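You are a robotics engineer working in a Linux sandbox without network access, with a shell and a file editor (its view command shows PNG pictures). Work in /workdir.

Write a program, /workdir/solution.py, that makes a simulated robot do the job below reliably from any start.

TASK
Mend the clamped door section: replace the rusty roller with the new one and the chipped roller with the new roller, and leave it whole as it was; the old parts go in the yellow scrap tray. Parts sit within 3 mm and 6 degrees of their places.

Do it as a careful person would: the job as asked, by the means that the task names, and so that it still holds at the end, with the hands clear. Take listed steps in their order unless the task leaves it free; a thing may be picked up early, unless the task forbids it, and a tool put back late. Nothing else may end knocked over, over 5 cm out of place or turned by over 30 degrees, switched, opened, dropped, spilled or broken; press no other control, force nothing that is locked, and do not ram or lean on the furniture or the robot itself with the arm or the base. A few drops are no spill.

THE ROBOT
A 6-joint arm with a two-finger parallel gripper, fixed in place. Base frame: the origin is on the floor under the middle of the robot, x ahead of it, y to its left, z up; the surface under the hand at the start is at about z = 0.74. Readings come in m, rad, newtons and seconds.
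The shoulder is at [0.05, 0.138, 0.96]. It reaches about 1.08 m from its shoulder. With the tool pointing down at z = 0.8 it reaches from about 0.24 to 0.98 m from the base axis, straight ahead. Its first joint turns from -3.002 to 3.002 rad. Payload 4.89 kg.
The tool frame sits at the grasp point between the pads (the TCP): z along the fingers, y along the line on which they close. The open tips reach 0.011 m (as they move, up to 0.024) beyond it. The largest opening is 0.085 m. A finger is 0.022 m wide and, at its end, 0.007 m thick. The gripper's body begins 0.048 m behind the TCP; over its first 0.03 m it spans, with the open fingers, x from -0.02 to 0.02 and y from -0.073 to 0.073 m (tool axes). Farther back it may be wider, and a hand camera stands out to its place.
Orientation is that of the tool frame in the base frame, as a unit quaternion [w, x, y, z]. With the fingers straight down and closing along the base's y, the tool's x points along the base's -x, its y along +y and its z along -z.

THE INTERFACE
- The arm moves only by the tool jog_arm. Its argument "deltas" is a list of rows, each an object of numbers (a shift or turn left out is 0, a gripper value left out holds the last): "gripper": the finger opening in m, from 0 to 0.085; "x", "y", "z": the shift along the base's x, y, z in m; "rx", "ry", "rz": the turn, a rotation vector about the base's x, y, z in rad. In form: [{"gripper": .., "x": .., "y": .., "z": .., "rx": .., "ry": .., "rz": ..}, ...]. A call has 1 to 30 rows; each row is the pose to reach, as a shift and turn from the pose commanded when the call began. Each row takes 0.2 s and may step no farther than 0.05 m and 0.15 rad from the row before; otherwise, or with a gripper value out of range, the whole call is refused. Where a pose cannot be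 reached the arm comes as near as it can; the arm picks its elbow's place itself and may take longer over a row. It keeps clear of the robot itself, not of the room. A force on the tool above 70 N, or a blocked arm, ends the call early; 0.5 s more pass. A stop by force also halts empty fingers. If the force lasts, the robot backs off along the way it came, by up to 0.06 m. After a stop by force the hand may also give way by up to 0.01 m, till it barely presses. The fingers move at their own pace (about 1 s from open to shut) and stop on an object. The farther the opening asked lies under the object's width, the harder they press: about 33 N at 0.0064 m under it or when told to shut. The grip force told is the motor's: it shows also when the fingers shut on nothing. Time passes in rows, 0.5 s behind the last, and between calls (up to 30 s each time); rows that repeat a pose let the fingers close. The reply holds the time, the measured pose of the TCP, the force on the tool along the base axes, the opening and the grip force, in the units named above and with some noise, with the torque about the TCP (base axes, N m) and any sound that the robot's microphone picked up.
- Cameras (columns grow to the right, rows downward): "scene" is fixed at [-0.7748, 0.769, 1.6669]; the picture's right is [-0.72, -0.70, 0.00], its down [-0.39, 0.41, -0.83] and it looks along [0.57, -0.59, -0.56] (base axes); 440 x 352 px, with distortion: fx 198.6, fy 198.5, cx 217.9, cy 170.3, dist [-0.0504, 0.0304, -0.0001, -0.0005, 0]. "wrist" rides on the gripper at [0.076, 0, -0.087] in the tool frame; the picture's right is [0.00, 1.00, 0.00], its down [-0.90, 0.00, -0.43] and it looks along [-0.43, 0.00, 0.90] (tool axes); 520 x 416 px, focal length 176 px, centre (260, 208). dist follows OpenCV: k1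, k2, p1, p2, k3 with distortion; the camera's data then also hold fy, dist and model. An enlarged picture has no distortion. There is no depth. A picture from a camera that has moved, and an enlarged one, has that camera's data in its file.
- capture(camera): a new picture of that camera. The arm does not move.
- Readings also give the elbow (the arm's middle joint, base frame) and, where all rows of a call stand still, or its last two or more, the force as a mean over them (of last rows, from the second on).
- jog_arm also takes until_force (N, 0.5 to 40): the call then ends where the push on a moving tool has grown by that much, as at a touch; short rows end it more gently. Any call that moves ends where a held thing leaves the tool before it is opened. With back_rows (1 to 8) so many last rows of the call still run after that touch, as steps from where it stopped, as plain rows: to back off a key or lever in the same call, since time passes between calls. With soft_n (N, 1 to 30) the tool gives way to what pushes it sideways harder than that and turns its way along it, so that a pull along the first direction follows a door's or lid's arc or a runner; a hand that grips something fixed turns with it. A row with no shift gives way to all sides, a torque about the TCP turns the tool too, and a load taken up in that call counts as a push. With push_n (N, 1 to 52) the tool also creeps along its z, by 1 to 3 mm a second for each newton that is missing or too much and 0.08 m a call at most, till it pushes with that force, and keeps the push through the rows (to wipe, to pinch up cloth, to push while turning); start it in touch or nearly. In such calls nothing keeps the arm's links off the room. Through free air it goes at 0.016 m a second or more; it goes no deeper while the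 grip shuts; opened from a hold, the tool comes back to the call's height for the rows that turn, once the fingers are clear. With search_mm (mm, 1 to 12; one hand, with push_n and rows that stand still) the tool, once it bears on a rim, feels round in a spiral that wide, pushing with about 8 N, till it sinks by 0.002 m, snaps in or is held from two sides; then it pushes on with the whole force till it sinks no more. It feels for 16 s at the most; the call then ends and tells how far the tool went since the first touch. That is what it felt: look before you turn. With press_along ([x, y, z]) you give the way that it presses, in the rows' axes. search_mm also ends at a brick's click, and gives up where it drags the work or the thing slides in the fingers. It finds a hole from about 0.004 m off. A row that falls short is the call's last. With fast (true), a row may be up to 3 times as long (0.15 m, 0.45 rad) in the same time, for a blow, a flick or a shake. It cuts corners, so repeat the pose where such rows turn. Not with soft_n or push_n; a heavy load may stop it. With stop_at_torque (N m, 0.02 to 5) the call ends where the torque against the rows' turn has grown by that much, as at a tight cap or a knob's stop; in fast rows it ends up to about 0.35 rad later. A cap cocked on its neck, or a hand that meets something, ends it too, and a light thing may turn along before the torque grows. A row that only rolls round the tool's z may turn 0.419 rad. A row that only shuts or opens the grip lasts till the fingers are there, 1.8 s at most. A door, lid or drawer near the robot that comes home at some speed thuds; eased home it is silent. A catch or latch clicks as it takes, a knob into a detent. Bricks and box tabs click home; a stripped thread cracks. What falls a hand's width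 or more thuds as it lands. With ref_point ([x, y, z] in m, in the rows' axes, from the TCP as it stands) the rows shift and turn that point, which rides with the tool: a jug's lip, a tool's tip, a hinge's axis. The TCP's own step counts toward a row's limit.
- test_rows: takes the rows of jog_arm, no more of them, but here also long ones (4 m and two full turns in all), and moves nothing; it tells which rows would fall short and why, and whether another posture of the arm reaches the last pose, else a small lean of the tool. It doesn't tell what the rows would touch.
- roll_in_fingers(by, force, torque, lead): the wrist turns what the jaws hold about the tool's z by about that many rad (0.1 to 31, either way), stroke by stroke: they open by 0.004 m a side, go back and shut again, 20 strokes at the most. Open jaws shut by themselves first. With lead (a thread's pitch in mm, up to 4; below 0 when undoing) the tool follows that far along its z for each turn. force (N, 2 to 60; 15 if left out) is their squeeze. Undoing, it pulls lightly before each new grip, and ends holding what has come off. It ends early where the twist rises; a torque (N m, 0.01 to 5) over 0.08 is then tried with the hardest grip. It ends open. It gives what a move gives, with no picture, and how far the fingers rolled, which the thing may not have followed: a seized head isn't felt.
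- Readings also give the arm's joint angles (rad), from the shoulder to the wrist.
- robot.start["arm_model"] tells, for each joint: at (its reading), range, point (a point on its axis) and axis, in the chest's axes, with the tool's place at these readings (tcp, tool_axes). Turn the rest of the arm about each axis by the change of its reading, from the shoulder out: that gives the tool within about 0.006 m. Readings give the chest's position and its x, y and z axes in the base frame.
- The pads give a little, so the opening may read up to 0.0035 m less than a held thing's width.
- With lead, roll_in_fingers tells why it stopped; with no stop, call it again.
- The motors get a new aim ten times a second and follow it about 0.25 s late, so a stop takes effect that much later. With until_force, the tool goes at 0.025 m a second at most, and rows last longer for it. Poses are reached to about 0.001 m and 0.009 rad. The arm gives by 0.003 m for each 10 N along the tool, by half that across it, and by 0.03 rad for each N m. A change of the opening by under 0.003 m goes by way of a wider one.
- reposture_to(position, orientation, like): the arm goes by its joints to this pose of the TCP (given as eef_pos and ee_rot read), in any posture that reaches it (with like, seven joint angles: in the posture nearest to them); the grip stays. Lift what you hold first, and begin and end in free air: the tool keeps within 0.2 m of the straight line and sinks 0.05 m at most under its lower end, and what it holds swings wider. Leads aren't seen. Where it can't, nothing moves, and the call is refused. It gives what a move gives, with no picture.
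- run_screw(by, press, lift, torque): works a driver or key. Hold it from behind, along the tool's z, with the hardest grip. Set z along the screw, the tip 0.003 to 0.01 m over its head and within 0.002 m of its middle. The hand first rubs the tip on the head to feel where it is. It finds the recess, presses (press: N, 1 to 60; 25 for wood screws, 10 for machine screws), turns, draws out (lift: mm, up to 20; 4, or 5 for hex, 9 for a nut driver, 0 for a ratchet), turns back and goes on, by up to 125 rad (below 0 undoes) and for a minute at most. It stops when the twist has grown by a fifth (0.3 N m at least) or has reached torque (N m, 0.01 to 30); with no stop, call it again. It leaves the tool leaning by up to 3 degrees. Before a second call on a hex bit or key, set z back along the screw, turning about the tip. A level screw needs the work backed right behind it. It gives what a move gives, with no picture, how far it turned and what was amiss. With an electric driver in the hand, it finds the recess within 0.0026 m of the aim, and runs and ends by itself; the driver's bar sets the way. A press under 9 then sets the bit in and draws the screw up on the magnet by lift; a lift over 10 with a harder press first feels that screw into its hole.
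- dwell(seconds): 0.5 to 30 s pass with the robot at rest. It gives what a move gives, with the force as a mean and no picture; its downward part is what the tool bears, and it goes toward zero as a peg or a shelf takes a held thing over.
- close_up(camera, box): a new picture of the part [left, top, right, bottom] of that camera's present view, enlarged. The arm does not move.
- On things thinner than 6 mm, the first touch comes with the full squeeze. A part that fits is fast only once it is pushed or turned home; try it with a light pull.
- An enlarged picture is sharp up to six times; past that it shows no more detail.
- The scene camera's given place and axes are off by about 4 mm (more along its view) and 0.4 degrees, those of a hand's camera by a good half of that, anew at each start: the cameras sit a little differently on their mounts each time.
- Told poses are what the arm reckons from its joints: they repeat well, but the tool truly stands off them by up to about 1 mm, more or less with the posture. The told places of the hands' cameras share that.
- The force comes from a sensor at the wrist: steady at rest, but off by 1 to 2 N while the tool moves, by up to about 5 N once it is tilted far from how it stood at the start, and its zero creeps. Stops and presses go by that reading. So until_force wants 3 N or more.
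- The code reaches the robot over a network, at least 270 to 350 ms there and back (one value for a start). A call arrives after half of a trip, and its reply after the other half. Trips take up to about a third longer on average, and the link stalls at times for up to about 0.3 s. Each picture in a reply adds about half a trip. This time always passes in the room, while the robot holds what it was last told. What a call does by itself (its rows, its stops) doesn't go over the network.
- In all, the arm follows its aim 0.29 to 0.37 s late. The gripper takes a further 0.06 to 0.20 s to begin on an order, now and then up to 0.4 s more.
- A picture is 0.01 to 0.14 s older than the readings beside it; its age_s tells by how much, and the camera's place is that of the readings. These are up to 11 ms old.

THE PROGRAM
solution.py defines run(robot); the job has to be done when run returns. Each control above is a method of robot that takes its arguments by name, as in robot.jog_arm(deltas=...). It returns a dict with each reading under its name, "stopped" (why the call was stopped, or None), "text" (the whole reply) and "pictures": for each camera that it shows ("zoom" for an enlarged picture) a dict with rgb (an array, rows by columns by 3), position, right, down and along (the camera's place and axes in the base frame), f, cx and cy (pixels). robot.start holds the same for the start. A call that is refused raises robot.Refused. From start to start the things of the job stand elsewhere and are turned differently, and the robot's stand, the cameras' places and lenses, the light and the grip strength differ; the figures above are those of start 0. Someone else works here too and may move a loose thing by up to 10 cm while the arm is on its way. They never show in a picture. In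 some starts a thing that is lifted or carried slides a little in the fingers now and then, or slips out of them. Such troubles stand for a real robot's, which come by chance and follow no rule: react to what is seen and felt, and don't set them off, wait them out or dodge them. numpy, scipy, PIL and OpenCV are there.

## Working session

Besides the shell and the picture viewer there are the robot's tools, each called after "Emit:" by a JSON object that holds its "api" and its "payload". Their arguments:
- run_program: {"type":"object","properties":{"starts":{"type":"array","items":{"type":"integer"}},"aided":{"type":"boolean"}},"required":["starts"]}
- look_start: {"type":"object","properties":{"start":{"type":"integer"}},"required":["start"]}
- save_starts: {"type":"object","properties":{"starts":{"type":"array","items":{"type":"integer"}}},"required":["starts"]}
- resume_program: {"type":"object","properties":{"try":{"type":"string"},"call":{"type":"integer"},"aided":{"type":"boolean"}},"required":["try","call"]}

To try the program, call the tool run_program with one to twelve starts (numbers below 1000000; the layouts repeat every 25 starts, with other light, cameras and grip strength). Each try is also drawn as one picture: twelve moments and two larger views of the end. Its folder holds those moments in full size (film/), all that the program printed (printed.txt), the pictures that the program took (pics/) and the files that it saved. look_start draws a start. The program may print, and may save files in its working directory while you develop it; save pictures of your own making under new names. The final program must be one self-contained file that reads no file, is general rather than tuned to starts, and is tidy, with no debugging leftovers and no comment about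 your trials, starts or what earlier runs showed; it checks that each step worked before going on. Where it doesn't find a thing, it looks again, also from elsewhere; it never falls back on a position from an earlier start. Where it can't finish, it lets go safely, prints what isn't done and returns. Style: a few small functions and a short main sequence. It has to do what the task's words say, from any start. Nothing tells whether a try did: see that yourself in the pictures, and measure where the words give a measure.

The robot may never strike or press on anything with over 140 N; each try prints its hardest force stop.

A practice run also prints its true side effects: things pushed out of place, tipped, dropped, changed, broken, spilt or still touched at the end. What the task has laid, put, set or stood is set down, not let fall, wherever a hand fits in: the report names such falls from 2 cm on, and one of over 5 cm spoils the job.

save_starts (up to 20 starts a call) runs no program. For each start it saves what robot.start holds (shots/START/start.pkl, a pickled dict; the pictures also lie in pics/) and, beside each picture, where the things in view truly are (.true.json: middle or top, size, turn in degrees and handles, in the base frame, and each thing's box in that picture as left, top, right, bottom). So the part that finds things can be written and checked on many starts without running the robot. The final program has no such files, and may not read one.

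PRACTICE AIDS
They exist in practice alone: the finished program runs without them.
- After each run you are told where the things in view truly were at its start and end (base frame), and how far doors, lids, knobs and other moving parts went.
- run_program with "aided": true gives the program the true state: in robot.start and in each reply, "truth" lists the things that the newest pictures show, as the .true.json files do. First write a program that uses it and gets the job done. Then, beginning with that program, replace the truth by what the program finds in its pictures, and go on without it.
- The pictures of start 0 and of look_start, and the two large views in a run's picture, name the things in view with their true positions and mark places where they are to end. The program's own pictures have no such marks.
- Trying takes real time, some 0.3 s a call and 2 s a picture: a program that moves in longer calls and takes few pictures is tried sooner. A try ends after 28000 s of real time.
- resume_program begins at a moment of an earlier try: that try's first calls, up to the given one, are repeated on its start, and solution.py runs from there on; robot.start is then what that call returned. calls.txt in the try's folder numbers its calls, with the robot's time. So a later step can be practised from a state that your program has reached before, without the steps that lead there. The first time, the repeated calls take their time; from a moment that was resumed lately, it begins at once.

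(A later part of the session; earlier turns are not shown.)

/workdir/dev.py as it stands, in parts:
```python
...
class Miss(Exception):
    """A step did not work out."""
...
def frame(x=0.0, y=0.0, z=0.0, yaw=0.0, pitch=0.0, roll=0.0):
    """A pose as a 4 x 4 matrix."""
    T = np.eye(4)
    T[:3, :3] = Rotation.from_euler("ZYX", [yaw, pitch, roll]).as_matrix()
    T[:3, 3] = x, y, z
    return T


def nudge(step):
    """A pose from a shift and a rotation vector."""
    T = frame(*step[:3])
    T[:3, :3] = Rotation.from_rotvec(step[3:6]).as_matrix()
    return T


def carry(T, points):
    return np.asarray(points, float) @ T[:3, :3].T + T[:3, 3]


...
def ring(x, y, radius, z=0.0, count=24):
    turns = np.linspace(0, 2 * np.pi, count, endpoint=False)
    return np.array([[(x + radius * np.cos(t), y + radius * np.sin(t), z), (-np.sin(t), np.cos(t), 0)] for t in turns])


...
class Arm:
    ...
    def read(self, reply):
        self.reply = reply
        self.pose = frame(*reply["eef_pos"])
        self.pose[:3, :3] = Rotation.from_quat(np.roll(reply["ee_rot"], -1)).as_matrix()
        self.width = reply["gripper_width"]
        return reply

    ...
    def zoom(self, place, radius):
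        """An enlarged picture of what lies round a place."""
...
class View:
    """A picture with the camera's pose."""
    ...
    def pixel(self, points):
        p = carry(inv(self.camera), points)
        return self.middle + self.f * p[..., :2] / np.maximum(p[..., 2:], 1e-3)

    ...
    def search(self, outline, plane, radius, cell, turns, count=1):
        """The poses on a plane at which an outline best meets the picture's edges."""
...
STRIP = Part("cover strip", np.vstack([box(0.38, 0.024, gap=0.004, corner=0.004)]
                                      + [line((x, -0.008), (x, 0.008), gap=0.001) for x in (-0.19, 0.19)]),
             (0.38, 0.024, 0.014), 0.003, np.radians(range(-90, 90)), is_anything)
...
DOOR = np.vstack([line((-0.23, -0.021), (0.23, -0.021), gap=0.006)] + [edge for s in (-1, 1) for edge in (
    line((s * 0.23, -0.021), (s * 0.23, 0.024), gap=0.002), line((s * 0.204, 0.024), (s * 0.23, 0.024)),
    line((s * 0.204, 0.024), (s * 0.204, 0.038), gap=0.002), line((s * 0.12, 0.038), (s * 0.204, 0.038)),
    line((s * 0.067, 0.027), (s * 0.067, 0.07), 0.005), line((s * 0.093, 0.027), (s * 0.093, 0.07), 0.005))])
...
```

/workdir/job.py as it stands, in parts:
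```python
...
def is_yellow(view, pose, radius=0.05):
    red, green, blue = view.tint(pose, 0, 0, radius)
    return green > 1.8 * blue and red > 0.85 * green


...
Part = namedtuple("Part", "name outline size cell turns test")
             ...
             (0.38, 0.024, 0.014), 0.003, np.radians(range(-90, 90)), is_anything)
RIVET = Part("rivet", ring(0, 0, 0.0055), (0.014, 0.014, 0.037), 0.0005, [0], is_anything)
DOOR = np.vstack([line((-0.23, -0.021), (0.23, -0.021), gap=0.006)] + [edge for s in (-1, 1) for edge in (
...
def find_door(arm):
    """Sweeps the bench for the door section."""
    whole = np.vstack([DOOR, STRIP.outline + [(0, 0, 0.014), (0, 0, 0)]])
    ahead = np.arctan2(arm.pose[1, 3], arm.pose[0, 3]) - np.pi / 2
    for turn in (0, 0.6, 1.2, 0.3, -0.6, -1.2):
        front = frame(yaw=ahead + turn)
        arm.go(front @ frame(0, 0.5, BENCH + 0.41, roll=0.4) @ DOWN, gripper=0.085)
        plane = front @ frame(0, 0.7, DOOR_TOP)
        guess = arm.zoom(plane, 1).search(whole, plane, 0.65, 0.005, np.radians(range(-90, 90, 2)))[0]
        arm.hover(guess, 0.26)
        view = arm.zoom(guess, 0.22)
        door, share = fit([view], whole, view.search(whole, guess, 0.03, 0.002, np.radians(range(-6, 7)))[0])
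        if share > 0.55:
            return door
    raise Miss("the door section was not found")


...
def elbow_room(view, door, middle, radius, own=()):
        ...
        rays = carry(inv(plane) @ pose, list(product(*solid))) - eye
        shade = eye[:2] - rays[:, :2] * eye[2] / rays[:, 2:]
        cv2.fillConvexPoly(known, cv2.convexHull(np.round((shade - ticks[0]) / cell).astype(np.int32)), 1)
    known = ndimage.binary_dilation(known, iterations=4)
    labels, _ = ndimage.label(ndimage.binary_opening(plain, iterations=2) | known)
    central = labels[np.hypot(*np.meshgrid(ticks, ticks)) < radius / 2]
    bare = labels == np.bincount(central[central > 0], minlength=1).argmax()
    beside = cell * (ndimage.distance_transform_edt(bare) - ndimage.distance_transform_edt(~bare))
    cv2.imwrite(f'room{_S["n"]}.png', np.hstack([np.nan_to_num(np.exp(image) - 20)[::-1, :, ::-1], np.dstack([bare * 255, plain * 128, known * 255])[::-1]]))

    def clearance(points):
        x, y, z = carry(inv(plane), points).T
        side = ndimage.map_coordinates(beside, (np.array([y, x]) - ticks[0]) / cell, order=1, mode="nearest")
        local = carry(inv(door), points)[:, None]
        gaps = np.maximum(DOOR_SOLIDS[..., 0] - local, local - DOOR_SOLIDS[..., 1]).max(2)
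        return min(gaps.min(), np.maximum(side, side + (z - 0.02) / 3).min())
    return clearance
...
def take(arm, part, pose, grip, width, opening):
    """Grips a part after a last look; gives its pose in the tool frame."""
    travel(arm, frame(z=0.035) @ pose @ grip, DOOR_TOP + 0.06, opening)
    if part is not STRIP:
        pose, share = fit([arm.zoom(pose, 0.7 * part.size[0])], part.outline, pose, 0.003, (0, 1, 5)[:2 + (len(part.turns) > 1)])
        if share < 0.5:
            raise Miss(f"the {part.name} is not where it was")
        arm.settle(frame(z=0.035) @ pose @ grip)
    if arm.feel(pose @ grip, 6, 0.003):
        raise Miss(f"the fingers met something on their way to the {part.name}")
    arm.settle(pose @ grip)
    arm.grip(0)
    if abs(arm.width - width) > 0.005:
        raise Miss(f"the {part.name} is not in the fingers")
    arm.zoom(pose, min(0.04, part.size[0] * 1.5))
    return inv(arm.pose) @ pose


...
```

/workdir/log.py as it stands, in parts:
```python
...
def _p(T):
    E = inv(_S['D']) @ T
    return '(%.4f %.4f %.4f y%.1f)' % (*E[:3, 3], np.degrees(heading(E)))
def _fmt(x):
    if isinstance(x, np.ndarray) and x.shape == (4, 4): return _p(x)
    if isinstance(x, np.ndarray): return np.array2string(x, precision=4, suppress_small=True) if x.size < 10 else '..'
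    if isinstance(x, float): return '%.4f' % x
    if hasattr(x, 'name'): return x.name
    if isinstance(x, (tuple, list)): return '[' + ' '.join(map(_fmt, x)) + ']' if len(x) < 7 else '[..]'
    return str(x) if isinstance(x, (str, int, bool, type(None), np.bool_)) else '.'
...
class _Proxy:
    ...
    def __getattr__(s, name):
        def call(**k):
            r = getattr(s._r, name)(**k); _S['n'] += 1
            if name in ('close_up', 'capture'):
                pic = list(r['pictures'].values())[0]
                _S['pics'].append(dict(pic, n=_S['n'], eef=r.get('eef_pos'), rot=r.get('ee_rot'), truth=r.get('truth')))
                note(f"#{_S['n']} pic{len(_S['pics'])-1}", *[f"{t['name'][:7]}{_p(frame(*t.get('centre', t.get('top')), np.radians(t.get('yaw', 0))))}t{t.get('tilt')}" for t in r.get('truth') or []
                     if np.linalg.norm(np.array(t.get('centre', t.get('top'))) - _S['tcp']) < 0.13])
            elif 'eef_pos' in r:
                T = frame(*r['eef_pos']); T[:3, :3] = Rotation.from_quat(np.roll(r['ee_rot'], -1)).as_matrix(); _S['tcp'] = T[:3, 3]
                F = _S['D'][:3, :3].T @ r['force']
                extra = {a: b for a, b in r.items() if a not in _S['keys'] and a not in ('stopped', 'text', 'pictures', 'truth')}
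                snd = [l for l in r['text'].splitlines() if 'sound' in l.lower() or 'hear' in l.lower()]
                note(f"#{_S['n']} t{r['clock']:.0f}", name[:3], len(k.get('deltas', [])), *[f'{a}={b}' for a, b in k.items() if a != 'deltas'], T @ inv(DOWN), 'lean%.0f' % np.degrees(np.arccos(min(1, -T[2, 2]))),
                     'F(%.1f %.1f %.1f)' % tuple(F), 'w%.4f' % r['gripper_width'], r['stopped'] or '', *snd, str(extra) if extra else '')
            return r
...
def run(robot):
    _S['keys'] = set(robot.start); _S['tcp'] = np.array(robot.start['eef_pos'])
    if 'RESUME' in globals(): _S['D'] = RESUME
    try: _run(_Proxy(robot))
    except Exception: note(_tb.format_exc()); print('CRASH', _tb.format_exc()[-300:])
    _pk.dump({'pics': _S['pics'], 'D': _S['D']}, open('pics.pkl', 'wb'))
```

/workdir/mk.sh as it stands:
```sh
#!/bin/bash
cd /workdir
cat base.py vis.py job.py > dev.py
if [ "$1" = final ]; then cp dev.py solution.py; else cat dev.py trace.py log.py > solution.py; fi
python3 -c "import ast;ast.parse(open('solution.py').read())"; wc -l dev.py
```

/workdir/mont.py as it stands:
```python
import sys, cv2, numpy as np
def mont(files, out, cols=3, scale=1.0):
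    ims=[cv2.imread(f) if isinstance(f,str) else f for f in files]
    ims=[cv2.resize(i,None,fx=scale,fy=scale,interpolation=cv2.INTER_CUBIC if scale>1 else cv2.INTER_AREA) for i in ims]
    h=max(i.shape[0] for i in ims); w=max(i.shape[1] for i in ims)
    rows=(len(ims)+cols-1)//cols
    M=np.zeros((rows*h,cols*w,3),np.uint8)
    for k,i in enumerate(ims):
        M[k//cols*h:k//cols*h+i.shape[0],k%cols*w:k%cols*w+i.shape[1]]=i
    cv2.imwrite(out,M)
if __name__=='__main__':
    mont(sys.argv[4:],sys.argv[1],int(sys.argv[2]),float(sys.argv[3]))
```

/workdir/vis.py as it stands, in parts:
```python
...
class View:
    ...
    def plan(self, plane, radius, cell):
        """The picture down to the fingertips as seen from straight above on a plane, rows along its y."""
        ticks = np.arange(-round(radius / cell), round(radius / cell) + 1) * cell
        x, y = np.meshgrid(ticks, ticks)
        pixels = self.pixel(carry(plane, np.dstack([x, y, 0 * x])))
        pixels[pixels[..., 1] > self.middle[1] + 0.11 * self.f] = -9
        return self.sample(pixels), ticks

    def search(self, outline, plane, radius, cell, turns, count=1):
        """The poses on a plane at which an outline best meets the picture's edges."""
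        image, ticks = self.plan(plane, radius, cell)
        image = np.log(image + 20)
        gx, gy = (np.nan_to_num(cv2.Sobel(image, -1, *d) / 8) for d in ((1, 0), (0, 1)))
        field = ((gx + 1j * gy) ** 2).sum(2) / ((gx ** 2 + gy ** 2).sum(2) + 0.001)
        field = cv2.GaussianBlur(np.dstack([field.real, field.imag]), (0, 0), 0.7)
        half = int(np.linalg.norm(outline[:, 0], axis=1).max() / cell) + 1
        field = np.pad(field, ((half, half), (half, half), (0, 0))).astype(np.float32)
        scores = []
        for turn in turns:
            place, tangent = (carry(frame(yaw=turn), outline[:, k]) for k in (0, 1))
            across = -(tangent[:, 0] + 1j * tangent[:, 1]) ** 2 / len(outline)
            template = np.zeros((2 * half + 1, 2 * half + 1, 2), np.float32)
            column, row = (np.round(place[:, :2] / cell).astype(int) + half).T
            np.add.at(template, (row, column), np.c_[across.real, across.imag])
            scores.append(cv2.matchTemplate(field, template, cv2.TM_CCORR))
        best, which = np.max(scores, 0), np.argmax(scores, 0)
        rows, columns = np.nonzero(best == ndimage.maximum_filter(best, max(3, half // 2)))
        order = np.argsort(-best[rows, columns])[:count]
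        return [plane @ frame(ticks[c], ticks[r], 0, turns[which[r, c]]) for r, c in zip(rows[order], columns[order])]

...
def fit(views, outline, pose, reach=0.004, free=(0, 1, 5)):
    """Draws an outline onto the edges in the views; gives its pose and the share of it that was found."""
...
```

```bash
cd /workdir; wc -l base.py vis.py job.py; cut -c1-230 runs/012_start113/log.txt | grep -v ' jog . (' | head -90; tail -22 runs/012_start113/log.txt | cut -c1-200
```

```text
  189 base.py
   98 vis.py
  367 job.py
  654 total
> find_door
  #2 pic0
  #3 t7 jog 12 (0.6040 0.4294 1.0516 y-44.5) lean0 F(-0.2 -1.4 -0.3) w0.0852  {"joints allow a turn about the tool's z of": [3.316, -2.618]}
  #4 pic1
  < fit [(0.6131 0.4307 0.7920 y-45.1) 0.7354]
< find_door (-0.0000 -0.0000 0.7920 y-0.0)
> locate (-0.0000 -0.0000 0.7920 y-0.0) rivet block (-0.3250 -0.0600 0.7920 y-0.0)
  #5 t10 jog 10 (-0.3253 -0.0601 0.9502 y0.1) lean0 F(1.3 -0.9 0.2) w0.0852  {"joints allow a turn about the tool's z of": [2.793, -3.142]}
  #6 pic2
  < fit [(-0.3333 -0.0613 0.7700 y0.0) 0.9653]
  < fit [(-0.2888 -0.0605 0.7700 y1.8) 0.5674]
  < fit [(-0.3114 -0.0394 0.7700 y-88.2) 0.5166]
  < fit [(-0.3491 -0.0495 0.7700 y-4.5) 0.5200]
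< locate [(-0.3333 -0.0613 0.7700 y0.0) .]
> calibrate (-0.3333 -0.0613 0.7700 y0.0)
  #8 pic3
  < fit [(-0.3330 -0.0610 0.7684 y0.1) 0.9524]
  #9 t17 jog 13 (-0.3332 -0.0614 0.8702 y86.0) lean0 F(0.1 -0.5 -0.7) w0.0852  {"joints allow a turn about the tool's z of": [4.363, -1.745]}
  #10 pic4
  < fit [(-0.3366 -0.0627 0.7686 y0.1) 0.9876]
  #11 t23 jog 22 (-0.3338 -0.0615 0.8330 y-71.9) lean0 F(0.4 -1.4 0.2) w0.0852  {"joints allow a turn about the tool's z of": [1.571, -4.363]}
  #13 pic5
  < fit [(-0.3306 -0.0642 0.7679 y0.2) 0.9788]
  cal [ 0.     -0.0022 -0.0026 -0.0016  0.0039  0.002  -0.0005 -0.0024  0.0012] 0.5252
< calibrate (-0.3339 -0.0638 0.7700 y0.1)
> measure_door (-0.0000 -0.0000 0.7920 y-0.0)
  #15 t31 jog 17 (-0.1798 0.0001 0.8914 y-0.1) lean0 F(-0.1 -0.8 -0.2) w0.0852  {"joints allow a turn about the tool's z of": [2.967, -2.967]}
  #16 pic6 rusty r(-0.1742 -0.0144 0.7770 y0.1)t0 rusty r(-0.1742 -0.0271 0.7770 y45.1)tNone
  #17 t36 jog 10 (0.1802 -0.0005 0.8919 y-0.1) lean0 F(0.3 -0.8 0.3) w0.0852  {"joints allow a turn about the tool's z of": [3.491, -2.443]}
  #18 pic7 chipped(0.1560 -0.0129 0.7770 y0.1)t0 chipped(0.1561 -0.0270 0.7770 y45.1)tNone
  < fit [(0.0020 -0.0031 0.7920 y0.1) 0.8108]
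  < fit [(0.0020 -0.0029 0.8060 y0.1) 0.7761]
< measure_door (0.0000 0.0000 0.7920 y0.0)
> park_strip (0.0000 0.0000 0.7920 y0.0)
  > free_place (0.0000 0.0000 0.7920 y0.0) cover strip (-0.1302 -0.7351 0.0120 y45.1) [0 -0.2600] [0]
    #20 pic8
    room 0.0335 0.0015 187
  < free_place (0.0000 -0.2300 0.7660 y-0.0)
  > take cover strip (0.0000 0.0000 0.8060 y0.0) (-0.1302 -0.7351 0.0120 y45.1) 0.0240 0.0450
    #21 t45 jog 14 (0.0007 -0.0004 0.8532 y90.1) lean1 F(0.5 -1.1 0.4) w0.0452  {"joints allow a turn about the tool's z of": [4.887, -1.047]}
    #25 t52 jog 13 until_force=6 (-0.0000 0.0000 0.8174 y89.8) lean0 F(0.4 -1.2 -0.1) w0.0452  {"joints allow a turn about the tool's z of": [4.887, -1.047]}
    #30 pic9 cover s(-0.0108 0.0005 0.7990 y0.1)t0
  < take (-0.1303 -0.7348 0.0119 y44.9)
  > set_down (0.0000 -0.2300 0.7660 y-0.0) 0.0450
    #37 pic10 cover s(-0.0105 -0.2315 0.7580 y0.1)t1
    #38 t74 jog 20 until_force=3 (0.0000 -0.2297 0.7658 y90.4) lean0 F(0.6 -1.1 0.4) w0.0240 stopped in row 14: the force on the tool changed by as much as was asked; the commanded pose now lies on the row's line, as far along as 
< park_strip (0.0002 -0.2303 0.7541 y0.1)
> move_rivet (-0.1650 0.0000 0.8030 y0.0) (-0.3140 -0.0602 0.7810 y0.0) 5
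  > take rivet (-0.1650 0.0000 0.8030 y0.0) (-0.1302 -0.7351 0.0155 y-44.9) 0.0140 0.0350
    #41 t83 jog 20 (-0.1650 0.0004 0.8535 y-0.2) lean0 F(0.4 -1.2 -0.2) w0.0352  {"joints allow a turn about the tool's z of": [3.142, -2.967]}
    #45 pic11 push ri(-0.1762 0.0003 0.7840 y0.1)t0 rusty r(-0.1762 -0.0110 0.7770 y0.1)t0 rusty r(-0.1762 -0.0238 0.7770 y45.1)tNone
    < fit [(-0.1647 -0.0001 0.8030 y0.0) 0.5466]
    #49 t95 jog 13 until_force=6 (-0.1648 -0.0003 0.8187 y-0.2) lean0 F(0.0 -1.0 0.4) w0.0352  {"joints allow a turn about the tool's z of": [3.142, -2.967]}
    #54 pic12 push ri(-0.1755 -0.0004 0.7850 y0.1)t6 rusty r(-0.1762 -0.0110 0.7780 y0.1)t0 rusty r(-0.1762 -0.0238 0.7780 y45.1)tNone
  < take (-0.1237 -0.7409 0.0174 y-44.9)
  #61 pic13 push ri(-0.3268 -0.0600 0.7930 y1.1)t12
  #62 t115 jog 21 until_force=5 (-0.3225 -0.0594 0.8246 y0.2) lean1 F(0.2 -0.2 0.6) w0.0144 stopped in row 5: the force on the tool changed by as much as was asked; the commanded pose now lies on the row's line, as far along as th
  rivet off by [0.0001 0.0005 0.026 ]
! move_rivet Miss('the rivet did not go in')
Traceback (most recent call last):
  File "solution.py", line 709, in run
    try: _run(_Proxy(robot))
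         ~~~~^^^^^^^^^^^^^^^
  File "solution.py", line 648, in run
    seat = move_rivet(arm, door @ frame(x, 0, 0.011), stand, 5)
  File "solution.py", line 696, in g
    try: r = f(*a, **k)
             ~^^^^^^^^^
  File "solution.py", line 587, in move_rivet
    raise Miss("the rivet did not go in")
<run_path>.Miss: the rivet did not go in

  #56 t106 jog 2 (-0.1644 -0.0001 0.8674 y-0.2) lean0 F(-0.3 -1.0 -1.5) w0.0144  {"joints allow a turn about the tool's z of": [3.142, -2.967]}
  #57 t108 jog 6 (-0.3228 -0.0594 0.8669 y0.2) lean1 F(0.4 -0.8 -0.3) w0.0144  {"joints allow a turn about the tool's z of": [2.793, -3.142]}
  #58 t110 jog 2 (-0.3216 -0.0604 0.8282 y0.2) lean1 F(0.3 -1.0 0.3) w0.0144  {"joints allow a turn about the tool's z of": [2.793, -3.142]}
  #59 t111 jog 2 (-0.3224 -0.0595 0.8288 y-0.3) lean1 F(0.5 -0.6 -0.4) w0.0144  {"joints allow a turn about the tool's z of": [2.793, -3.142]}
  #60 t112 jog 2 (-0.3224 -0.0595 0.8288 y0.2) lean1 F(0.6 -0.5 -0.1) w0.0144  {"joints allow a turn about the tool's z of": [2.793, -3.142]}
  #61 pic13 push ri(-0.3268 -0.0600 0.7930 y1.1)t12
  #62 t115 jog 21 until_force=5 (-0.3225 -0.0594 0.8246 y0.2) lean1 F(0.2 -0.2 0.6) w0.0144 stopped in row 5: the force on the tool changed by as much as was asked; the commanded pose now lies on the 
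  rivet off by [0.0001 0.0005 0.026 ]
! move_rivet Miss('the rivet did not go in')
Traceback (most recent call last):
  File "solution.py", line 709, in run
    try: _run(_Proxy(robot))
         ~~~~^^^^^^^^^^^^^^^
  File "solution.py", line 648, in run
    seat = move_rivet(arm, door @ frame(x, 0, 0.011), stand, 5)
  File "solution.py", line 696, in g
    try: r = f(*a, **k)
             ~^^^^^^^^^
  File "solution.py", line 587, in move_rivet
    raise Miss("the rivet did not go in")
<run_path>.Miss: the rivet did not go in
```

```bash
cd /workdir; cat > rv.py <<'EOF'
from dev import *
import pickle,glob,re
from mont import mont
def load(run):
    f=glob.glob(f'/workdir/runs/{run}*/pics.pkl')[-1]; d=pickle.load(open(f,'rb'))
    m=re.search(r'cal \[([^\]]*)\]',open(f.replace('pics.pkl','log.txt')).read().replace('\n ',' '))
    d['C']=nudge(np.array(m.group(1).split(),float)) if m else np.eye(4)
    d['views']=[View(p,d['C']) for p in d['pics']]
    for p in d['pics']:
        if p.get('eef') is not None:
            T=frame(*p['eef']); T[:3,:3]=Rotation.from_quat(np.roll(p['rot'],-1)).as_matrix(); p['T']=T
    return d
def draw(v,items=(),label=''):
    im=v.rgb[...,::-1].astype(np.uint8).copy()
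    for k,(o,P) in enumerate(items):
        for x,y in v.pixel(carry(P,o[:,0])):
            if abs(x)<3000 and abs(y)<3000: cv2.circle(im,(int(round(x)),int(round(y))),1,[(0,0,255),(0,255,0),(255,0,0)][k%3],-1)
    im=im[::-1,::-1].copy(); cv2.putText(im,str(label),(5,18),0,0.6,(255,0,255),2); return im
if __name__=='__main__':
    import sys
    d=load(sys.argv[1]); ks=list(map(int,sys.argv[2:])) or range(len(d['views']))
    ims=[draw(d['views'][k],label=k) for k in ks]
    mont(ims,'v/m.png',3 if len(ims)<10 else 4 if len(ims)<17 else 7,1 if len(ims)<10 else 0.75 if len(ims)<17 else 0.45)
EOF
python3 - <<'EOF'
from rv import *
d=load('012_start113'); D=d['D']@frame(z=0.792); V=d['views']
mont([draw(V[k],[(DOOR,D),(STRIP.outline,D@frame(z=0.014))],k) for k in (1,6,7)]+[draw(V[k],label=k) for k in (9,11,12,13,10,8)],'v/m.png',3)
EOF
```

```text
(no output)
```

View /workdir/v/m.png

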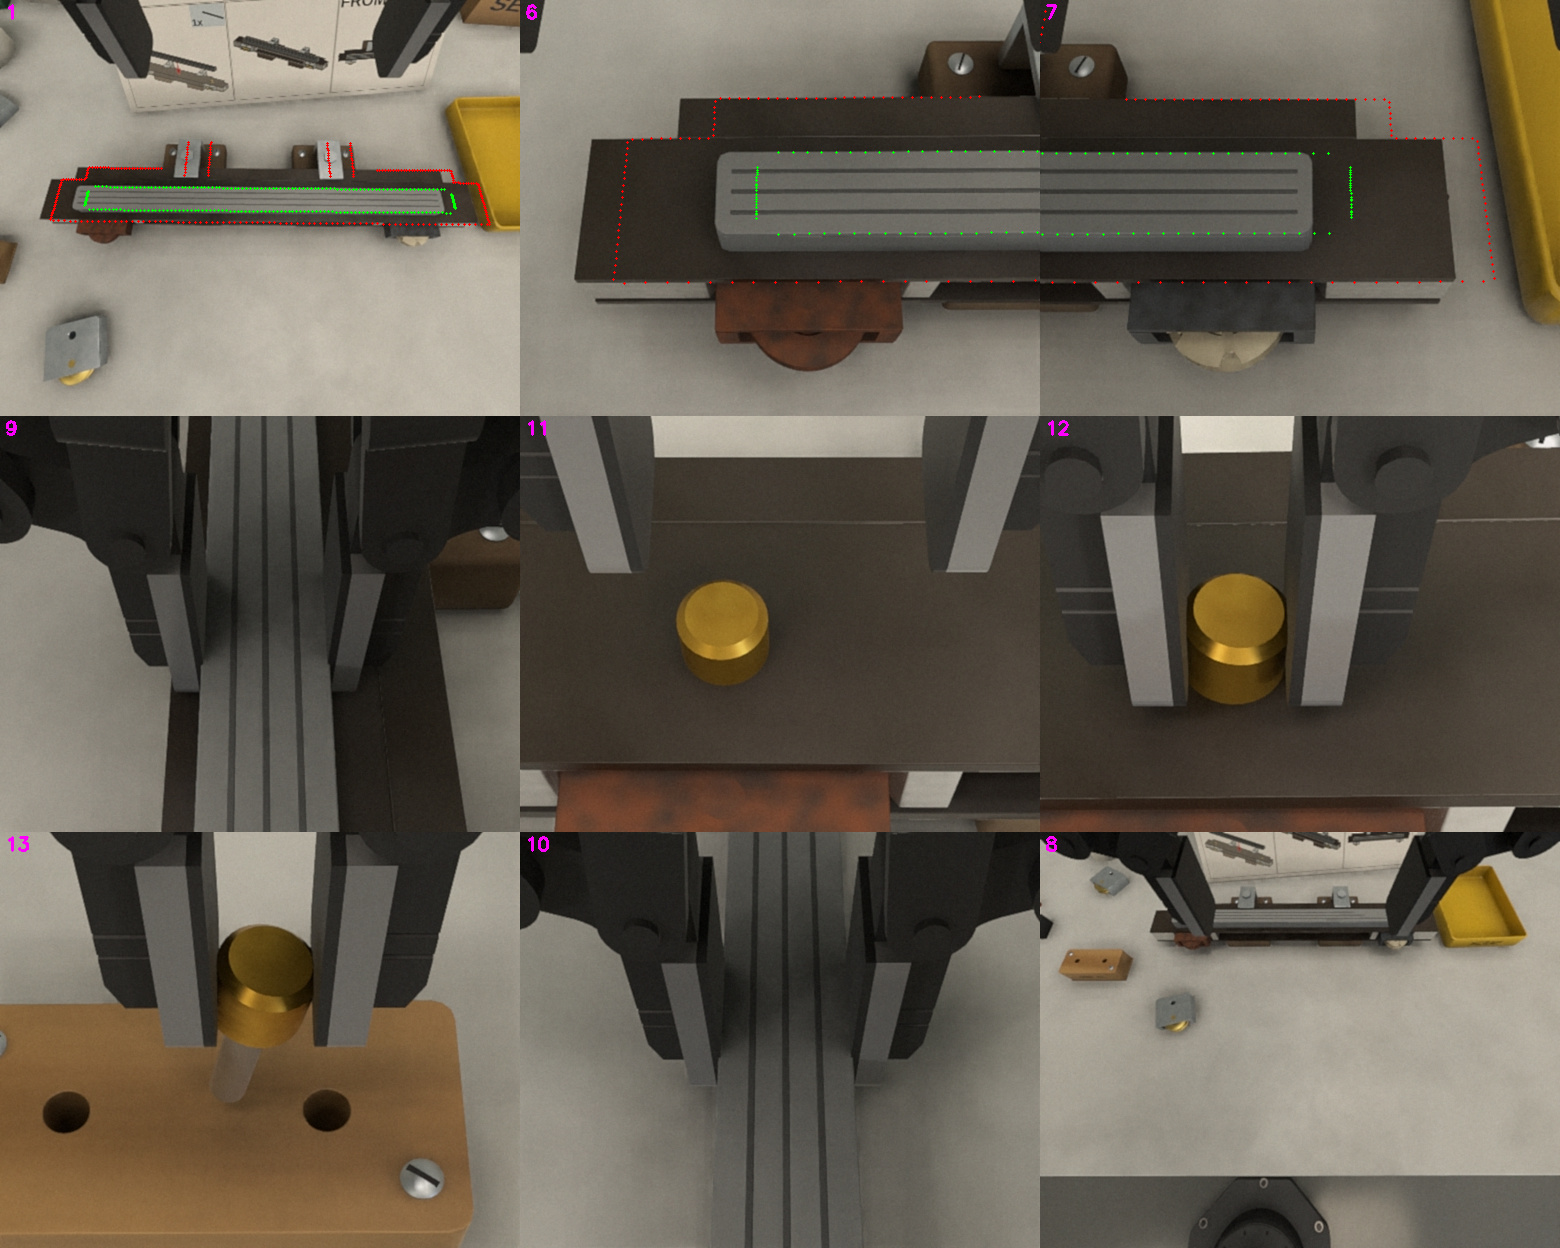

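```bash
cd /workdir; python3 - <<'EOF'
import re
s=open('vis.py').read()
s=s.replace("""        image, ticks = self.plan(plane, radius, cell)
        image = np.log(image + 20)
        gx""","""        half = int(np.linalg.norm(outline[:, 0], axis=1).max() / cell) + 1
        image, ticks = self.plan(plane, radius + half * cell, cell)
        image, ticks = np.log(image + 20), ticks[half:]
        gx""")
s=s.replace("""        field = cv2.GaussianBlur(np.dstack([field.real, field.imag]), (0, 0), 0.7)
        half = int(np.linalg.norm(outline[:, 0], axis=1).max() / cell) + 1
        field = np.pad(field, ((half, half), (half, half), (0, 0))).astype(np.float32)
""","""        field = cv2.GaussianBlur(np.dstack([field.real, field.imag]).astype(np.float32), (0, 0), 0.7)
""")
open('vis.py','w').write(s)
s=open('job.py').read()
s=s.replace("np.dstack([bare * 255, plain * 128, known * 255])[::-1]]))","np.dstack([bare * 255, plain * 128, known * 255])[::-1]]).astype(np.uint8))")
s=s.replace("plane, 0.65, 0.005,","plane, 0.5, 0.005,")
s=s.replace("""RIVET = Part("rivet", ring(0, 0, 0.0055), (0.014, 0.014, 0.037), 0.0005, [0], is_anything)""","""RIVET = Part("rivet", ring(0, 0, 0.0055), (0.014, 0.014, 0.037), 0.0005, [0], lambda view, pose: is_yellow(view, pose, 0.003))""")
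s=s.replace("if share < 0.5:\n            raise Miss(f\"the {part.name} is not","if share < 0.5 or not part.test(view, pose):\n            raise Miss(f\"the {part.name} is not")
s=s.replace("        pose, share = fit([arm.zoom(pose, 0.7 * part.size[0])], part.outline","        view = arm.zoom(pose, 0.7 * part.size[0])\n        pose, share = fit([view], part.outline")
open('job.py','w').write(s)
s=open('log.py').read()
s=s.replace("and a not in ('stopped',","and not a.startswith('joints allow') and a not in ('stopped',").replace("r['stopped'] or ''","(r['stopped'] or '')[:60]")
s=s.replace("    if isinstance(x, np.ndarray) and x.shape == (4, 4): return _p(x)","    if isinstance(x, np.ndarray) and x.shape == (4, 4): return _p(x) if x[2, 3] > 0.5 else 'rel' + _fmt(np.r_[x[:3, 3]])")
open('log.py','w').write(s)
EOF
./mk.sh
```

```text
654 dev.py
```

Emit:
{"api": "run_program", "payload": {"starts": [113], "aided": true}}

```text
start 113: the program ran to its end; ended at 215 s after 112 calls; force stops 0; side effects: none; picture: runs/013_start113/film.png
truly, at the start (base frame, m): new roller middle [0.438, 0.792, 0.749], turned -75.0 degrees; new roller middle [0.379, 0.466, 0.749], turned -32.0 degrees; cover strip middle [0.605, 0.435, 0.799], turned -45.0 degrees; rusty roller middle [0.48, 0.544, 0.777], turned -45.0 degrees; chipped roller middle [0.714, 0.311, 0.777], turned -45.0 degrees; yellow scrap tray top [0.881, 0.251, 0.744], turned -43.0 degrees; chipped roller wheel middle [0.704, 0.301, 0.777], turned to 0.0 degrees (shut 0.0, open 360.0)
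truly, at the end (base frame, m): new roller middle [0.438, 0.792, 0.749], turned -75.0 degrees; new roller middle [0.379, 0.466, 0.749], turned -32.0 degrees; cover strip middle [0.441, 0.272, 0.747], turned -45.0 degrees; rusty roller middle [0.908, 0.281, 0.753], turned -43.0 degrees; yellow scrap tray top [0.881, 0.251, 0.744], turned -43.0 degrees; rusty roller wheel middle [0.899, 0.271, 0.753], turned to 0.0 degrees (shut 0.0, open 360.0); yellow scrap tray middle [0.881, 0.251, 0.755], turned -43.0 degrees; seal box middle [1.146, 0.396, 0.782], turned -49.0 degrees; leaflet middle [0.795, 0.593, 0.875], turned -39.0 degrees
truly, parts that move: chipped roller wheel turns from 0 (shut) to 360 (open) degrees: 0 at the start, 0 to 0 on the way, 0 at the end; rusty roller wheel turns from 0 (shut) to 360 (open) degrees: 0 at the start, 0 to 0 on the way, 0 at the end; new roller wheel turns from 0 (shut) to 360 (open) degrees: 0 at the start, 0 to 0 on the way, 0 at the end; new roller wheel turns from 0 (shut) to 360 (open) degrees: 0 at the start, 0 to 0 on the way, 0 at the end; new roller wheel turns from 0 (shut) to 360 (open) degrees: 0 at the start, 0 to 0 on the way, 0 at the end
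CRASH in stage_roller
    hold = take(arm, NEW, pose, grip, 0.053, 0.066)
  File "solution.py", line 696, in g
    try: r = f(*a, **k)
             ~^^^^^^^^^
  File "solution.py", line 528, in take
    raise Miss(f"the {part.name} is not where it was")
<run_path>.Miss: the new roller is not where it was
```

```bash
cd /workdir; cut -c1-200 runs/013_start113/log.txt | grep -v '^  File\|^    [~a-z_^]' | sed -n '28,175p'; python3 - <<'EOF'
from rv import *
d=load('013_start113'); V=d['views']; n=len(V)
mont([draw(V[k],label=k) for k in range(n-8,n)]+[cv2.resize(cv2.imread(f),None,fx=0.001+520/cv2.imread(f).shape[1],fy=520/cv2.imread(f).shape[1]) for f in sorted(glob.glob('runs/013_start113/room*'))],'v/m.png',3)
EOF
```

```text
< calibrate (-0.3258 -0.0634 0.7700 y0.2)
> measure_door (0.0000 0.0000 0.7920 y0.0)
  #14 t26 jog 3 (-0.3249 -0.0608 0.8917 y-85.6) lean0 F(0.4 -1.6 -0.6) w0.0852  
  #15 t30 jog 16 (-0.1804 0.0001 0.8917 y-0.3) lean0 F(0.6 -0.1 0.4) w0.0852  
  #16 pic6 rusty r(-0.1662 -0.0142 0.7770 y0.1)t0 rusty r(-0.1662 -0.0269 0.7770 y45.1)tNone
  #17 t35 jog 11 (0.1798 -0.0006 0.8925 y0.3) lean0 F(0.3 -0.7 -0.3) w0.0852  
  #18 pic7 chipped(0.1640 -0.0127 0.7770 y0.1)t0 chipped(0.1640 -0.0268 0.7770 y45.1)tNone
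  < fit [(-0.0007 -0.0029 0.7920 y0.1) 0.9961]
  < fit [(-0.0008 -0.0026 0.8060 y0.1) 0.7885]
< measure_door (0.0000 0.0000 0.7920 y-0.0)
> park_strip (0.0000 0.0000 0.7920 y-0.0)
  > free_place (0.0000 0.0000 0.7920 y-0.0) cover strip rel[0.    0.    0.012] [0 -0.2600] [0]
    #19 t38 jog 9 (-0.0001 -0.1799 1.0346 y-0.3) lean0 F(0.5 -0.9 -0.1) w0.0852  
    #20 pic8
  < free_place (0.0000 -0.2300 0.7660 y-0.0)
  > take cover strip (0.0000 0.0000 0.8060 y-0.0) rel[0.    0.    0.012] 0.0240 0.0450
    #21 t43 jog 14 (0.0004 0.0003 0.8526 y89.9) lean0 F(0.4 -0.9 0.0) w0.0452  
    #22 t45 jog 2 (-0.0005 0.0001 0.8527 y89.9) lean0 F(0.0 -0.7 -0.5) w0.0452  
    #23 t47 jog 2 (0.0007 0.0003 0.8530 y90.4) lean0 F(0.2 -1.1 -0.3) w0.0452  
    #24 t48 jog 2 (-0.0002 -0.0007 0.8527 y89.9) lean0 F(0.5 -1.6 -0.3) w0.0452  
    #25 t52 jog 13 until_force=6 (-0.0003 0.0005 0.8181 y89.9) lean0 F(0.6 -0.1 0.2) w0.0452  
    #26 t53 jog 2 (-0.0005 -0.0004 0.8182 y89.9) lean0 F(0.5 -0.1 0.4) w0.0452  
    #27 t55 jog 2 (0.0007 -0.0003 0.8183 y89.9) lean0 F(0.0 -0.1 0.2) w0.0452  
    #28 t56 jog 2 (-0.0001 0.0003 0.8172 y90.4) lean0 F(0.6 -0.6 -0.3) w0.0452  
    #29 t58 jog 3 (-0.0001 0.0006 0.8173 y90.4) lean0 F(1.2 0.4 -0.3) w0.0240  {'mean force': [0.65, -0.68, -0.28]}
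    #30 pic9 cover s(-0.0001 0.0005 0.7990 y0.1)t0
  < take rel[0.0001 0.0006 0.0113]
  #31 t61 jog 8 (-0.0000 0.0004 0.8372 y90.4) lean0 F(0.4 -1.1 -0.7) w0.0240  heard: pop {'heard': 'pop'}
  > set_down (0.0000 -0.2300 0.7660 y-0.0) 0.0450
    #32 t63 jog 2 (-0.0001 0.0003 0.8475 y90.4) lean0 F(0.2 -1.3 -0.9) w0.0240  
    #33 t65 jog 7 (-0.0005 -0.2303 0.8465 y89.9) lean0 F(0.2 -0.5 -0.6) w0.0240  
    #34 t67 jog 3 (0.0005 -0.2300 0.7761 y89.9) lean0 F(0.4 -1.3 -0.6) w0.0240  
    #35 t68 jog 2 (0.0005 -0.2301 0.7761 y89.9) lean0 F(1.1 -1.1 -0.4) w0.0240  
    #36 t69 jog 2 (-0.0006 -0.2301 0.7761 y89.9) lean0 F(0.4 -1.3 0.0) w0.0240  
    #37 pic10 cover s(-0.0005 -0.2308 0.7580 y0.1)t0
    #38 t74 jog 20 until_force=3 (-0.0005 -0.2301 0.7655 y90.4) lean0 F(0.2 -0.6 0.2) w0.0240 stopped in row 14: the force on the tool changed by as much  {'stopped in row 14': "the force on the tool 
    #39 t76 jog 3 (-0.0005 -0.2301 0.7655 y90.4) lean0 F(0.1 -0.4 0.3) w0.0452  {'mean force': [-0.26, -0.56, 0.24]}
    #40 t77 jog 4 (-0.0004 -0.2301 0.8524 y90.4) lean0 F(-0.4 -0.7 -0.3) w0.0452  
< park_strip (0.0001 -0.2306 0.7547 y-0.4)
> move_rivet (-0.1650 0.0000 0.8030 y-0.0) (-0.3032 -0.0600 0.7810 y0.1) 5
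  > take rivet (-0.1650 0.0000 0.8030 y-0.0) rel[0.     0.     0.0155] 0.0140 0.0350
    #41 t82 jog 20 (-0.1653 0.0004 0.8531 y-0.2) lean0 F(0.6 -1.3 0.1) w0.0352  
    #42 t84 jog 2 (-0.1651 0.0001 0.8530 y-0.0) lean0 F(0.2 -0.8 0.4) w0.0352  
    #43 t85 jog 2 (-0.1644 -0.0006 0.8539 y-0.0) lean0 F(0.3 -0.3 -0.5) w0.0352  
    #44 t86 jog 2 (-0.1653 0.0004 0.8536 y-0.0) lean0 F(0.3 -0.8 -0.2) w0.0352  
    #45 pic11 push ri(-0.1656 0.0003 0.7840 y0.1)t0 rusty r(-0.1656 -0.0111 0.7770 y0.1)t0 rusty r(-0.1655 -0.0238 0.7770 y45.1)tNone
    < fit [(-0.1652 0.0002 0.8030 y-0.0) 0.6947]
    #46 t88 jog 2 (-0.1652 0.0005 0.8537 y-0.0) lean0 F(0.1 -1.1 0.1) w0.0352  
    #47 t90 jog 2 (-0.1653 -0.0002 0.8532 y-0.0) lean0 F(0.0 -1.6 0.4) w0.0352  
    #48 t91 jog 2 (-0.1653 -0.0002 0.8532 y-0.0) lean0 F(0.1 -1.3 0.4) w0.0352  
    #49 t95 jog 13 until_force=6 (-0.1649 0.0008 0.8190 y-0.0) lean0 F(0.6 -0.6 0.2) w0.0352  
    #50 t96 jog 2 (-0.1650 -0.0000 0.8179 y-0.0) lean0 F(-0.1 -1.2 -0.6) w0.0352  
    #51 t98 jog 2 (-0.1650 -0.0002 0.8191 y-0.0) lean0 F(0.8 -1.3 -0.3) w0.0352  
    #52 t99 jog 2 (-0.1660 0.0011 0.8181 y-0.0) lean0 F(0.4 -1.1 0.1) w0.0352  
    #53 t101 jog 3 (-0.1646 0.0010 0.8181 y-0.2) lean0 F(5.0 -1.0 0.1) w0.0140  {'mean force': [1.31, -2.9, 0.06]}
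    #54 pic12 push ri(-0.1656 0.0003 0.7840 y0.1)t0 rusty r(-0.1656 -0.0111 0.7770 y0.1)t0 rusty r(-0.1655 -0.0238 0.7770 y45.1)tNone
  < take rel[0.0006 0.0006 0.0151]
  #55 t104 jog 9 (-0.1652 0.0009 0.8479 y-0.0) lean0 F(0.1 -1.1 -1.1) w0.0140  heard: pop {'heard': 'pop'}
  #56 t106 jog 2 (-0.1655 0.0006 0.8668 y-0.0) lean0 F(0.0 -0.6 -1.4) w0.0140  
  #57 t108 jog 5 (-0.3029 -0.0595 0.8674 y-0.0) lean0 F(1.1 -0.2 -0.3) w0.0140  
  #58 t109 jog 3 (-0.3027 -0.0594 0.8260 y-0.0) lean0 F(0.2 -0.9 0.0) w0.0140  
  #59 pic13 push ri(-0.3027 -0.0607 0.7920 y0.1)t0
  #60 t114 jog 20 until_force=5 (-0.3027 -0.0592 0.7964 y-0.0) lean0 F(-0.4 -0.8 0.6) w0.0140 stopped in row 18: the force on the tool changed by as much  {'stopped in row 18': "the force on the tool 
  rivet off by [0.     0.0002 0.0003]
  #61 t116 jog 3 (-0.3027 -0.0592 0.7964 y-0.0) lean0 F(0.3 -0.8 0.2) w0.0352  {'mean force': [-0.58, -0.62, 0.38]}
< move_rivet (-0.1652 0.0002 0.8030 y-0.0)
> scrap_roller (0.0000 0.0000 0.7920 y-0.0) (-0.1652 -0.0103 0.7870 y-0.0)
  > locate (0.0000 0.0000 0.7920 y-0.0) scrap tray
    #62 t118 jog 4 (-0.3025 -0.0591 0.8918 y-0.0) lean0 F(0.8 -0.5 -0.4) w0.0352  
    #63 t120 jog 7 (-0.3301 -0.1804 1.0501 y-0.0) lean0 F(-0.2 -0.9 -0.5) w0.0352  
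    #64 pic14
    < fit [(-0.1608 -0.1241 0.7700 y-0.2) 0.4462]
    < fit [(-0.2179 -0.1227 0.7700 y-1.6) 0.3834]
    < fit [(-0.5410 -0.1320 0.7700 y-0.1) 0.5163]
    < fit [(-0.1376 -0.1790 0.7700 y-85.9) 0.4812]
    #65 t124 jog 8 (-0.3294 0.0926 1.0476 y-0.1) lean6 F(0.1 -0.8 0.1) w0.0352  
    #66 pic15
    < fit [(-0.1392 0.2126 0.7700 y6.7) 0.5601]
    < fit [(-0.2193 0.2248 0.7700 y-21.6) 0.5814]
    < fit [(-0.2682 0.1940 0.7700 y6.2) 0.4629]
    < fit [(-0.2567 0.1164 0.7700 y23.9) 0.3560]
    #67 t128 jog 12 (-0.0007 -0.1801 1.0505 y-0.0) lean0 F(0.3 -1.0 -0.5) w0.0352  
    #68 pic16
    < fit [(-0.0701 -0.1264 0.7700 y-0.0) 0.5455]
    < fit [(-0.1409 -0.1309 0.7700 y0.8) 0.4449]
    < fit [(0.0255 -0.1258 0.7700 y0.7) 0.4509]
    < fit [(0.0595 -0.1253 0.7700 y0.3) 0.5301]
    #69 t132 jog 9 (0.0002 0.1196 1.0503 y0.1) lean0 F(0.6 -1.5 0.0) w0.0352  
    #70 pic17
    < fit [(-0.1310 0.1986 0.7700 y-85.7) 0.5872]
    < fit [(0.0348 0.0610 0.7700 y0.1) 0.6277]
    < fit [(0.1643 0.1229 0.7700 y0.4) 0.7163]
    < fit [(0.1492 0.0959 0.7700 y-82.6) 0.5851]
    #71 t136 jog 13 (0.3301 -0.1799 1.0501 y0.1) lean0 F(-0.1 -0.7 0.1) w0.0352  
    #72 pic18
    < fit [(0.1411 -0.1303 0.7700 y-0.3) 0.4236]
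    < fit [(0.1285 0.0222 0.7700 y86.8) 0.7282]
    < fit [(0.3108 -0.1066 0.7700 y-87.3) 0.3865]
    < fit [(0.3145 0.0239 0.7700 y-88.0) 0.5817]
    #73 t140 jog 8 (0.3297 0.0644 1.0447 y-0.1) lean12 F(0.9 -0.9 0.8) w0.0352  
    #74 pic19
    < fit [(0.3223 0.0644 0.7700 y2.2) 0.6429]
    < fit [(0.1980 0.0671 0.7700 y5.0) 0.5473]
    < fit [(0.3288 0.2125 0.7700 y-88.0) 0.5314]
    < fit [(0.1912 0.1288 0.7700 y5.8) 0.4945]
    #75 t142 jog 4 (0.3225 0.0641 0.9496 y-0.0) lean0 F(0.7 -1.3 -0.4) w0.0352  
    #76 pic20
    < fit [(0.3253 0.0623 0.7700 y2.0) 0.7825]
  < locate [(0.3253 0.0623 0.7700 y2.0) .]
  room -0.0052 -0.0011 28
  #77 t147 jog 14 (-0.1648 -0.0335 0.8521 y-0.2) lean0 F(0.8 -1.1 -0.7) w0.0704  
  #78 t148 jog 2 (-0.1654 -0.0341 0.8260 y-0.1) lean0 F(0.1 -0.7 0.7) w0.0704  
  #79 t150 jog 2 (-0.1652 -0.0329 0.8272 y0.4) lean0 F(0.3 -1.7 -0.3) w0.0704  
  #80 t151 jog 2 (-0.1654 -0.0338 0.8264 y-0.2) lean0 F(0.4 -1.3 -0.4) w0.0704  
  #81 pic21 rusty r(-0.1656 -0.0111 0.7770 y0.1)t0 rusty r(-0.1655 -0.0238 0.7770 y45.1)tNone
  #82 t155 jog 13 until_force=6 (-0.1650 -0.0338 0.7913 y-0.2) lean0 F(0.1 -1.2 -0.2) w0.0704  
  #83 t156 jog 2 (-0.1649 -0.0338 0.7914 y-0.2) lean0 F(0.1 -0.8 -0.3) w0.0704  
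  #84 t158 jog 2 (-0.1650 -0.0338 0.7913 y0.2) lean0 F(0.6 -1.1 0.1) w0.0704  
  #85 t159 jog 2 (-0.1650 -0.0338 0.7913 y0.2) lean0 F(0.4 -0.9 -0.1) w0.0704  
  #86 t161 jog 3 (-0.1649 -0.0338 0.7918 y0.2) lean0 F(0.5 -1.5 0.7) w0.0520  {'mean force': [-0.68, -1.12, 0.31]}
  #87 t166 jog 17 until_force=15 (-0.1657 -0.0787 0.7914 y0.2) lean0 F(0.5 -0.6 -0.5) w0.0520  
  #88 pic22 new rol(-0.1817 -0.1376 0.7490 y13.1)t0 rusty r(-0.1662 -0.0556 0.7770 y0.1)t0 rusty r(-0.1669 -0.0690 0.7770 y45.1)tNone new rol(-0.1788 -0.1504 0.7490 y45.1)tNone
  > set_down (0.3246 0.0818 0.7675 y-88.0) 0.0640
    #89 t168 jog 3 (-0.1658 -0.0794 0.8478 y0.2) lean0 F(0.4 -1.7 -1.5) w0.0520  
    #90 t172 jog 14 (0.3252 0.0813 0.8467 y1.8) lean0 F(-0.3 -1.4 -1.4) w0.0520  
    #91 t173 jog 3 (0.3244 0.0824 0.7772 y1.8) lean0 F(0.4 -0.7 -0.9) w0.0520  
    #92 t175 jog 2 (0.3241 0.0824 0.7781 y1.8) lean0 F(0.9 -1.5 -1.7) w0.0520  
    #93 t176 jog 2 (0.3252 0.0810 0.7772 y2.3) lean0 F(0.6 -1.7 -1.5) w0.0520  
    #94 pic23 rusty r(0.3236 0.1055 0.7630 y2.1)t0 yellow (0.3251 0.0659 0.7440 y2.1)tNone rusty r(0.3236 0.0914 0.7630 y45.1)tNone yellow (0.3251 0.0659 0.7550 y2.1)t0
    #95 t180 jog 19 until_force=3 (0.3249 0.0819 0.7679 y2.3) lean0 F(0.4 -1.3 -0.1) w0.0520 stopped in row 12: the force on the tool changed by as much  {'stopped in row 12': "the force on the tool c
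    #96 t182 jog 3 (0.3251 0.0819 0.7679 y1.7) lean0 F(0.6 -1.5 -0.3) w0.0644  {'mean force': [-0.43, -1.48, -0.36]}
    #97 t184 jog 4 (0.3247 0.0820 0.8519 y1.7) lean0 F(0.7 -1.6 -1.1) w0.0644  
> stage_roller (0.0000 0.0000 0.7920 y-0.0) (-0.1652 -0.0103 0.7870 y-0.0)
  > locate (0.0000 0.0000 0.7920 y-0.0) new roller
    #98 t185 jog 3 (0.3243 0.0818 0.8922 y1.7) lean0 F(0.6 -1.0 -0.9) w0.0644  
    #99 t187 jog 5 (0.3305 0.0639 1.0334 y0.2) lean12 F(0.9 -1.9 0.0) w0.0644  
    #100 pic24
    < fit [(0.3236 0.1076 0.7590 y2.3) 0.9380]
    < fit [(0.3245 0.1297 0.7590 y174.7) 0.7001]
    < fit [(0.2423 0.0089 0.7590 y89.9) 0.5939]
    < fit [(0.2054 0.0038 0.7590 y-93.1) 0.6370]
    #101 t191 jog 4 (0.3237 0.1122 0.9378 y0.2) lean6 F(1.5 -1.6 -0.1) w0.0644  
    #102 pic25
    < fit [(0.3239 0.1068 0.7590 y1.7) 0.8440]
    < fit [(0.3229 0.1280 0.7590 y179.8) 0.6040]
    < fit [(0.3543 0.1149 0.7590 y95.6) 0.6072]
    < fit [(0.3558 0.1249 0.7590 y91.0) 0.7482]
  < locate [(0.3229 0.1280 0.7590 y179.8) .]
```

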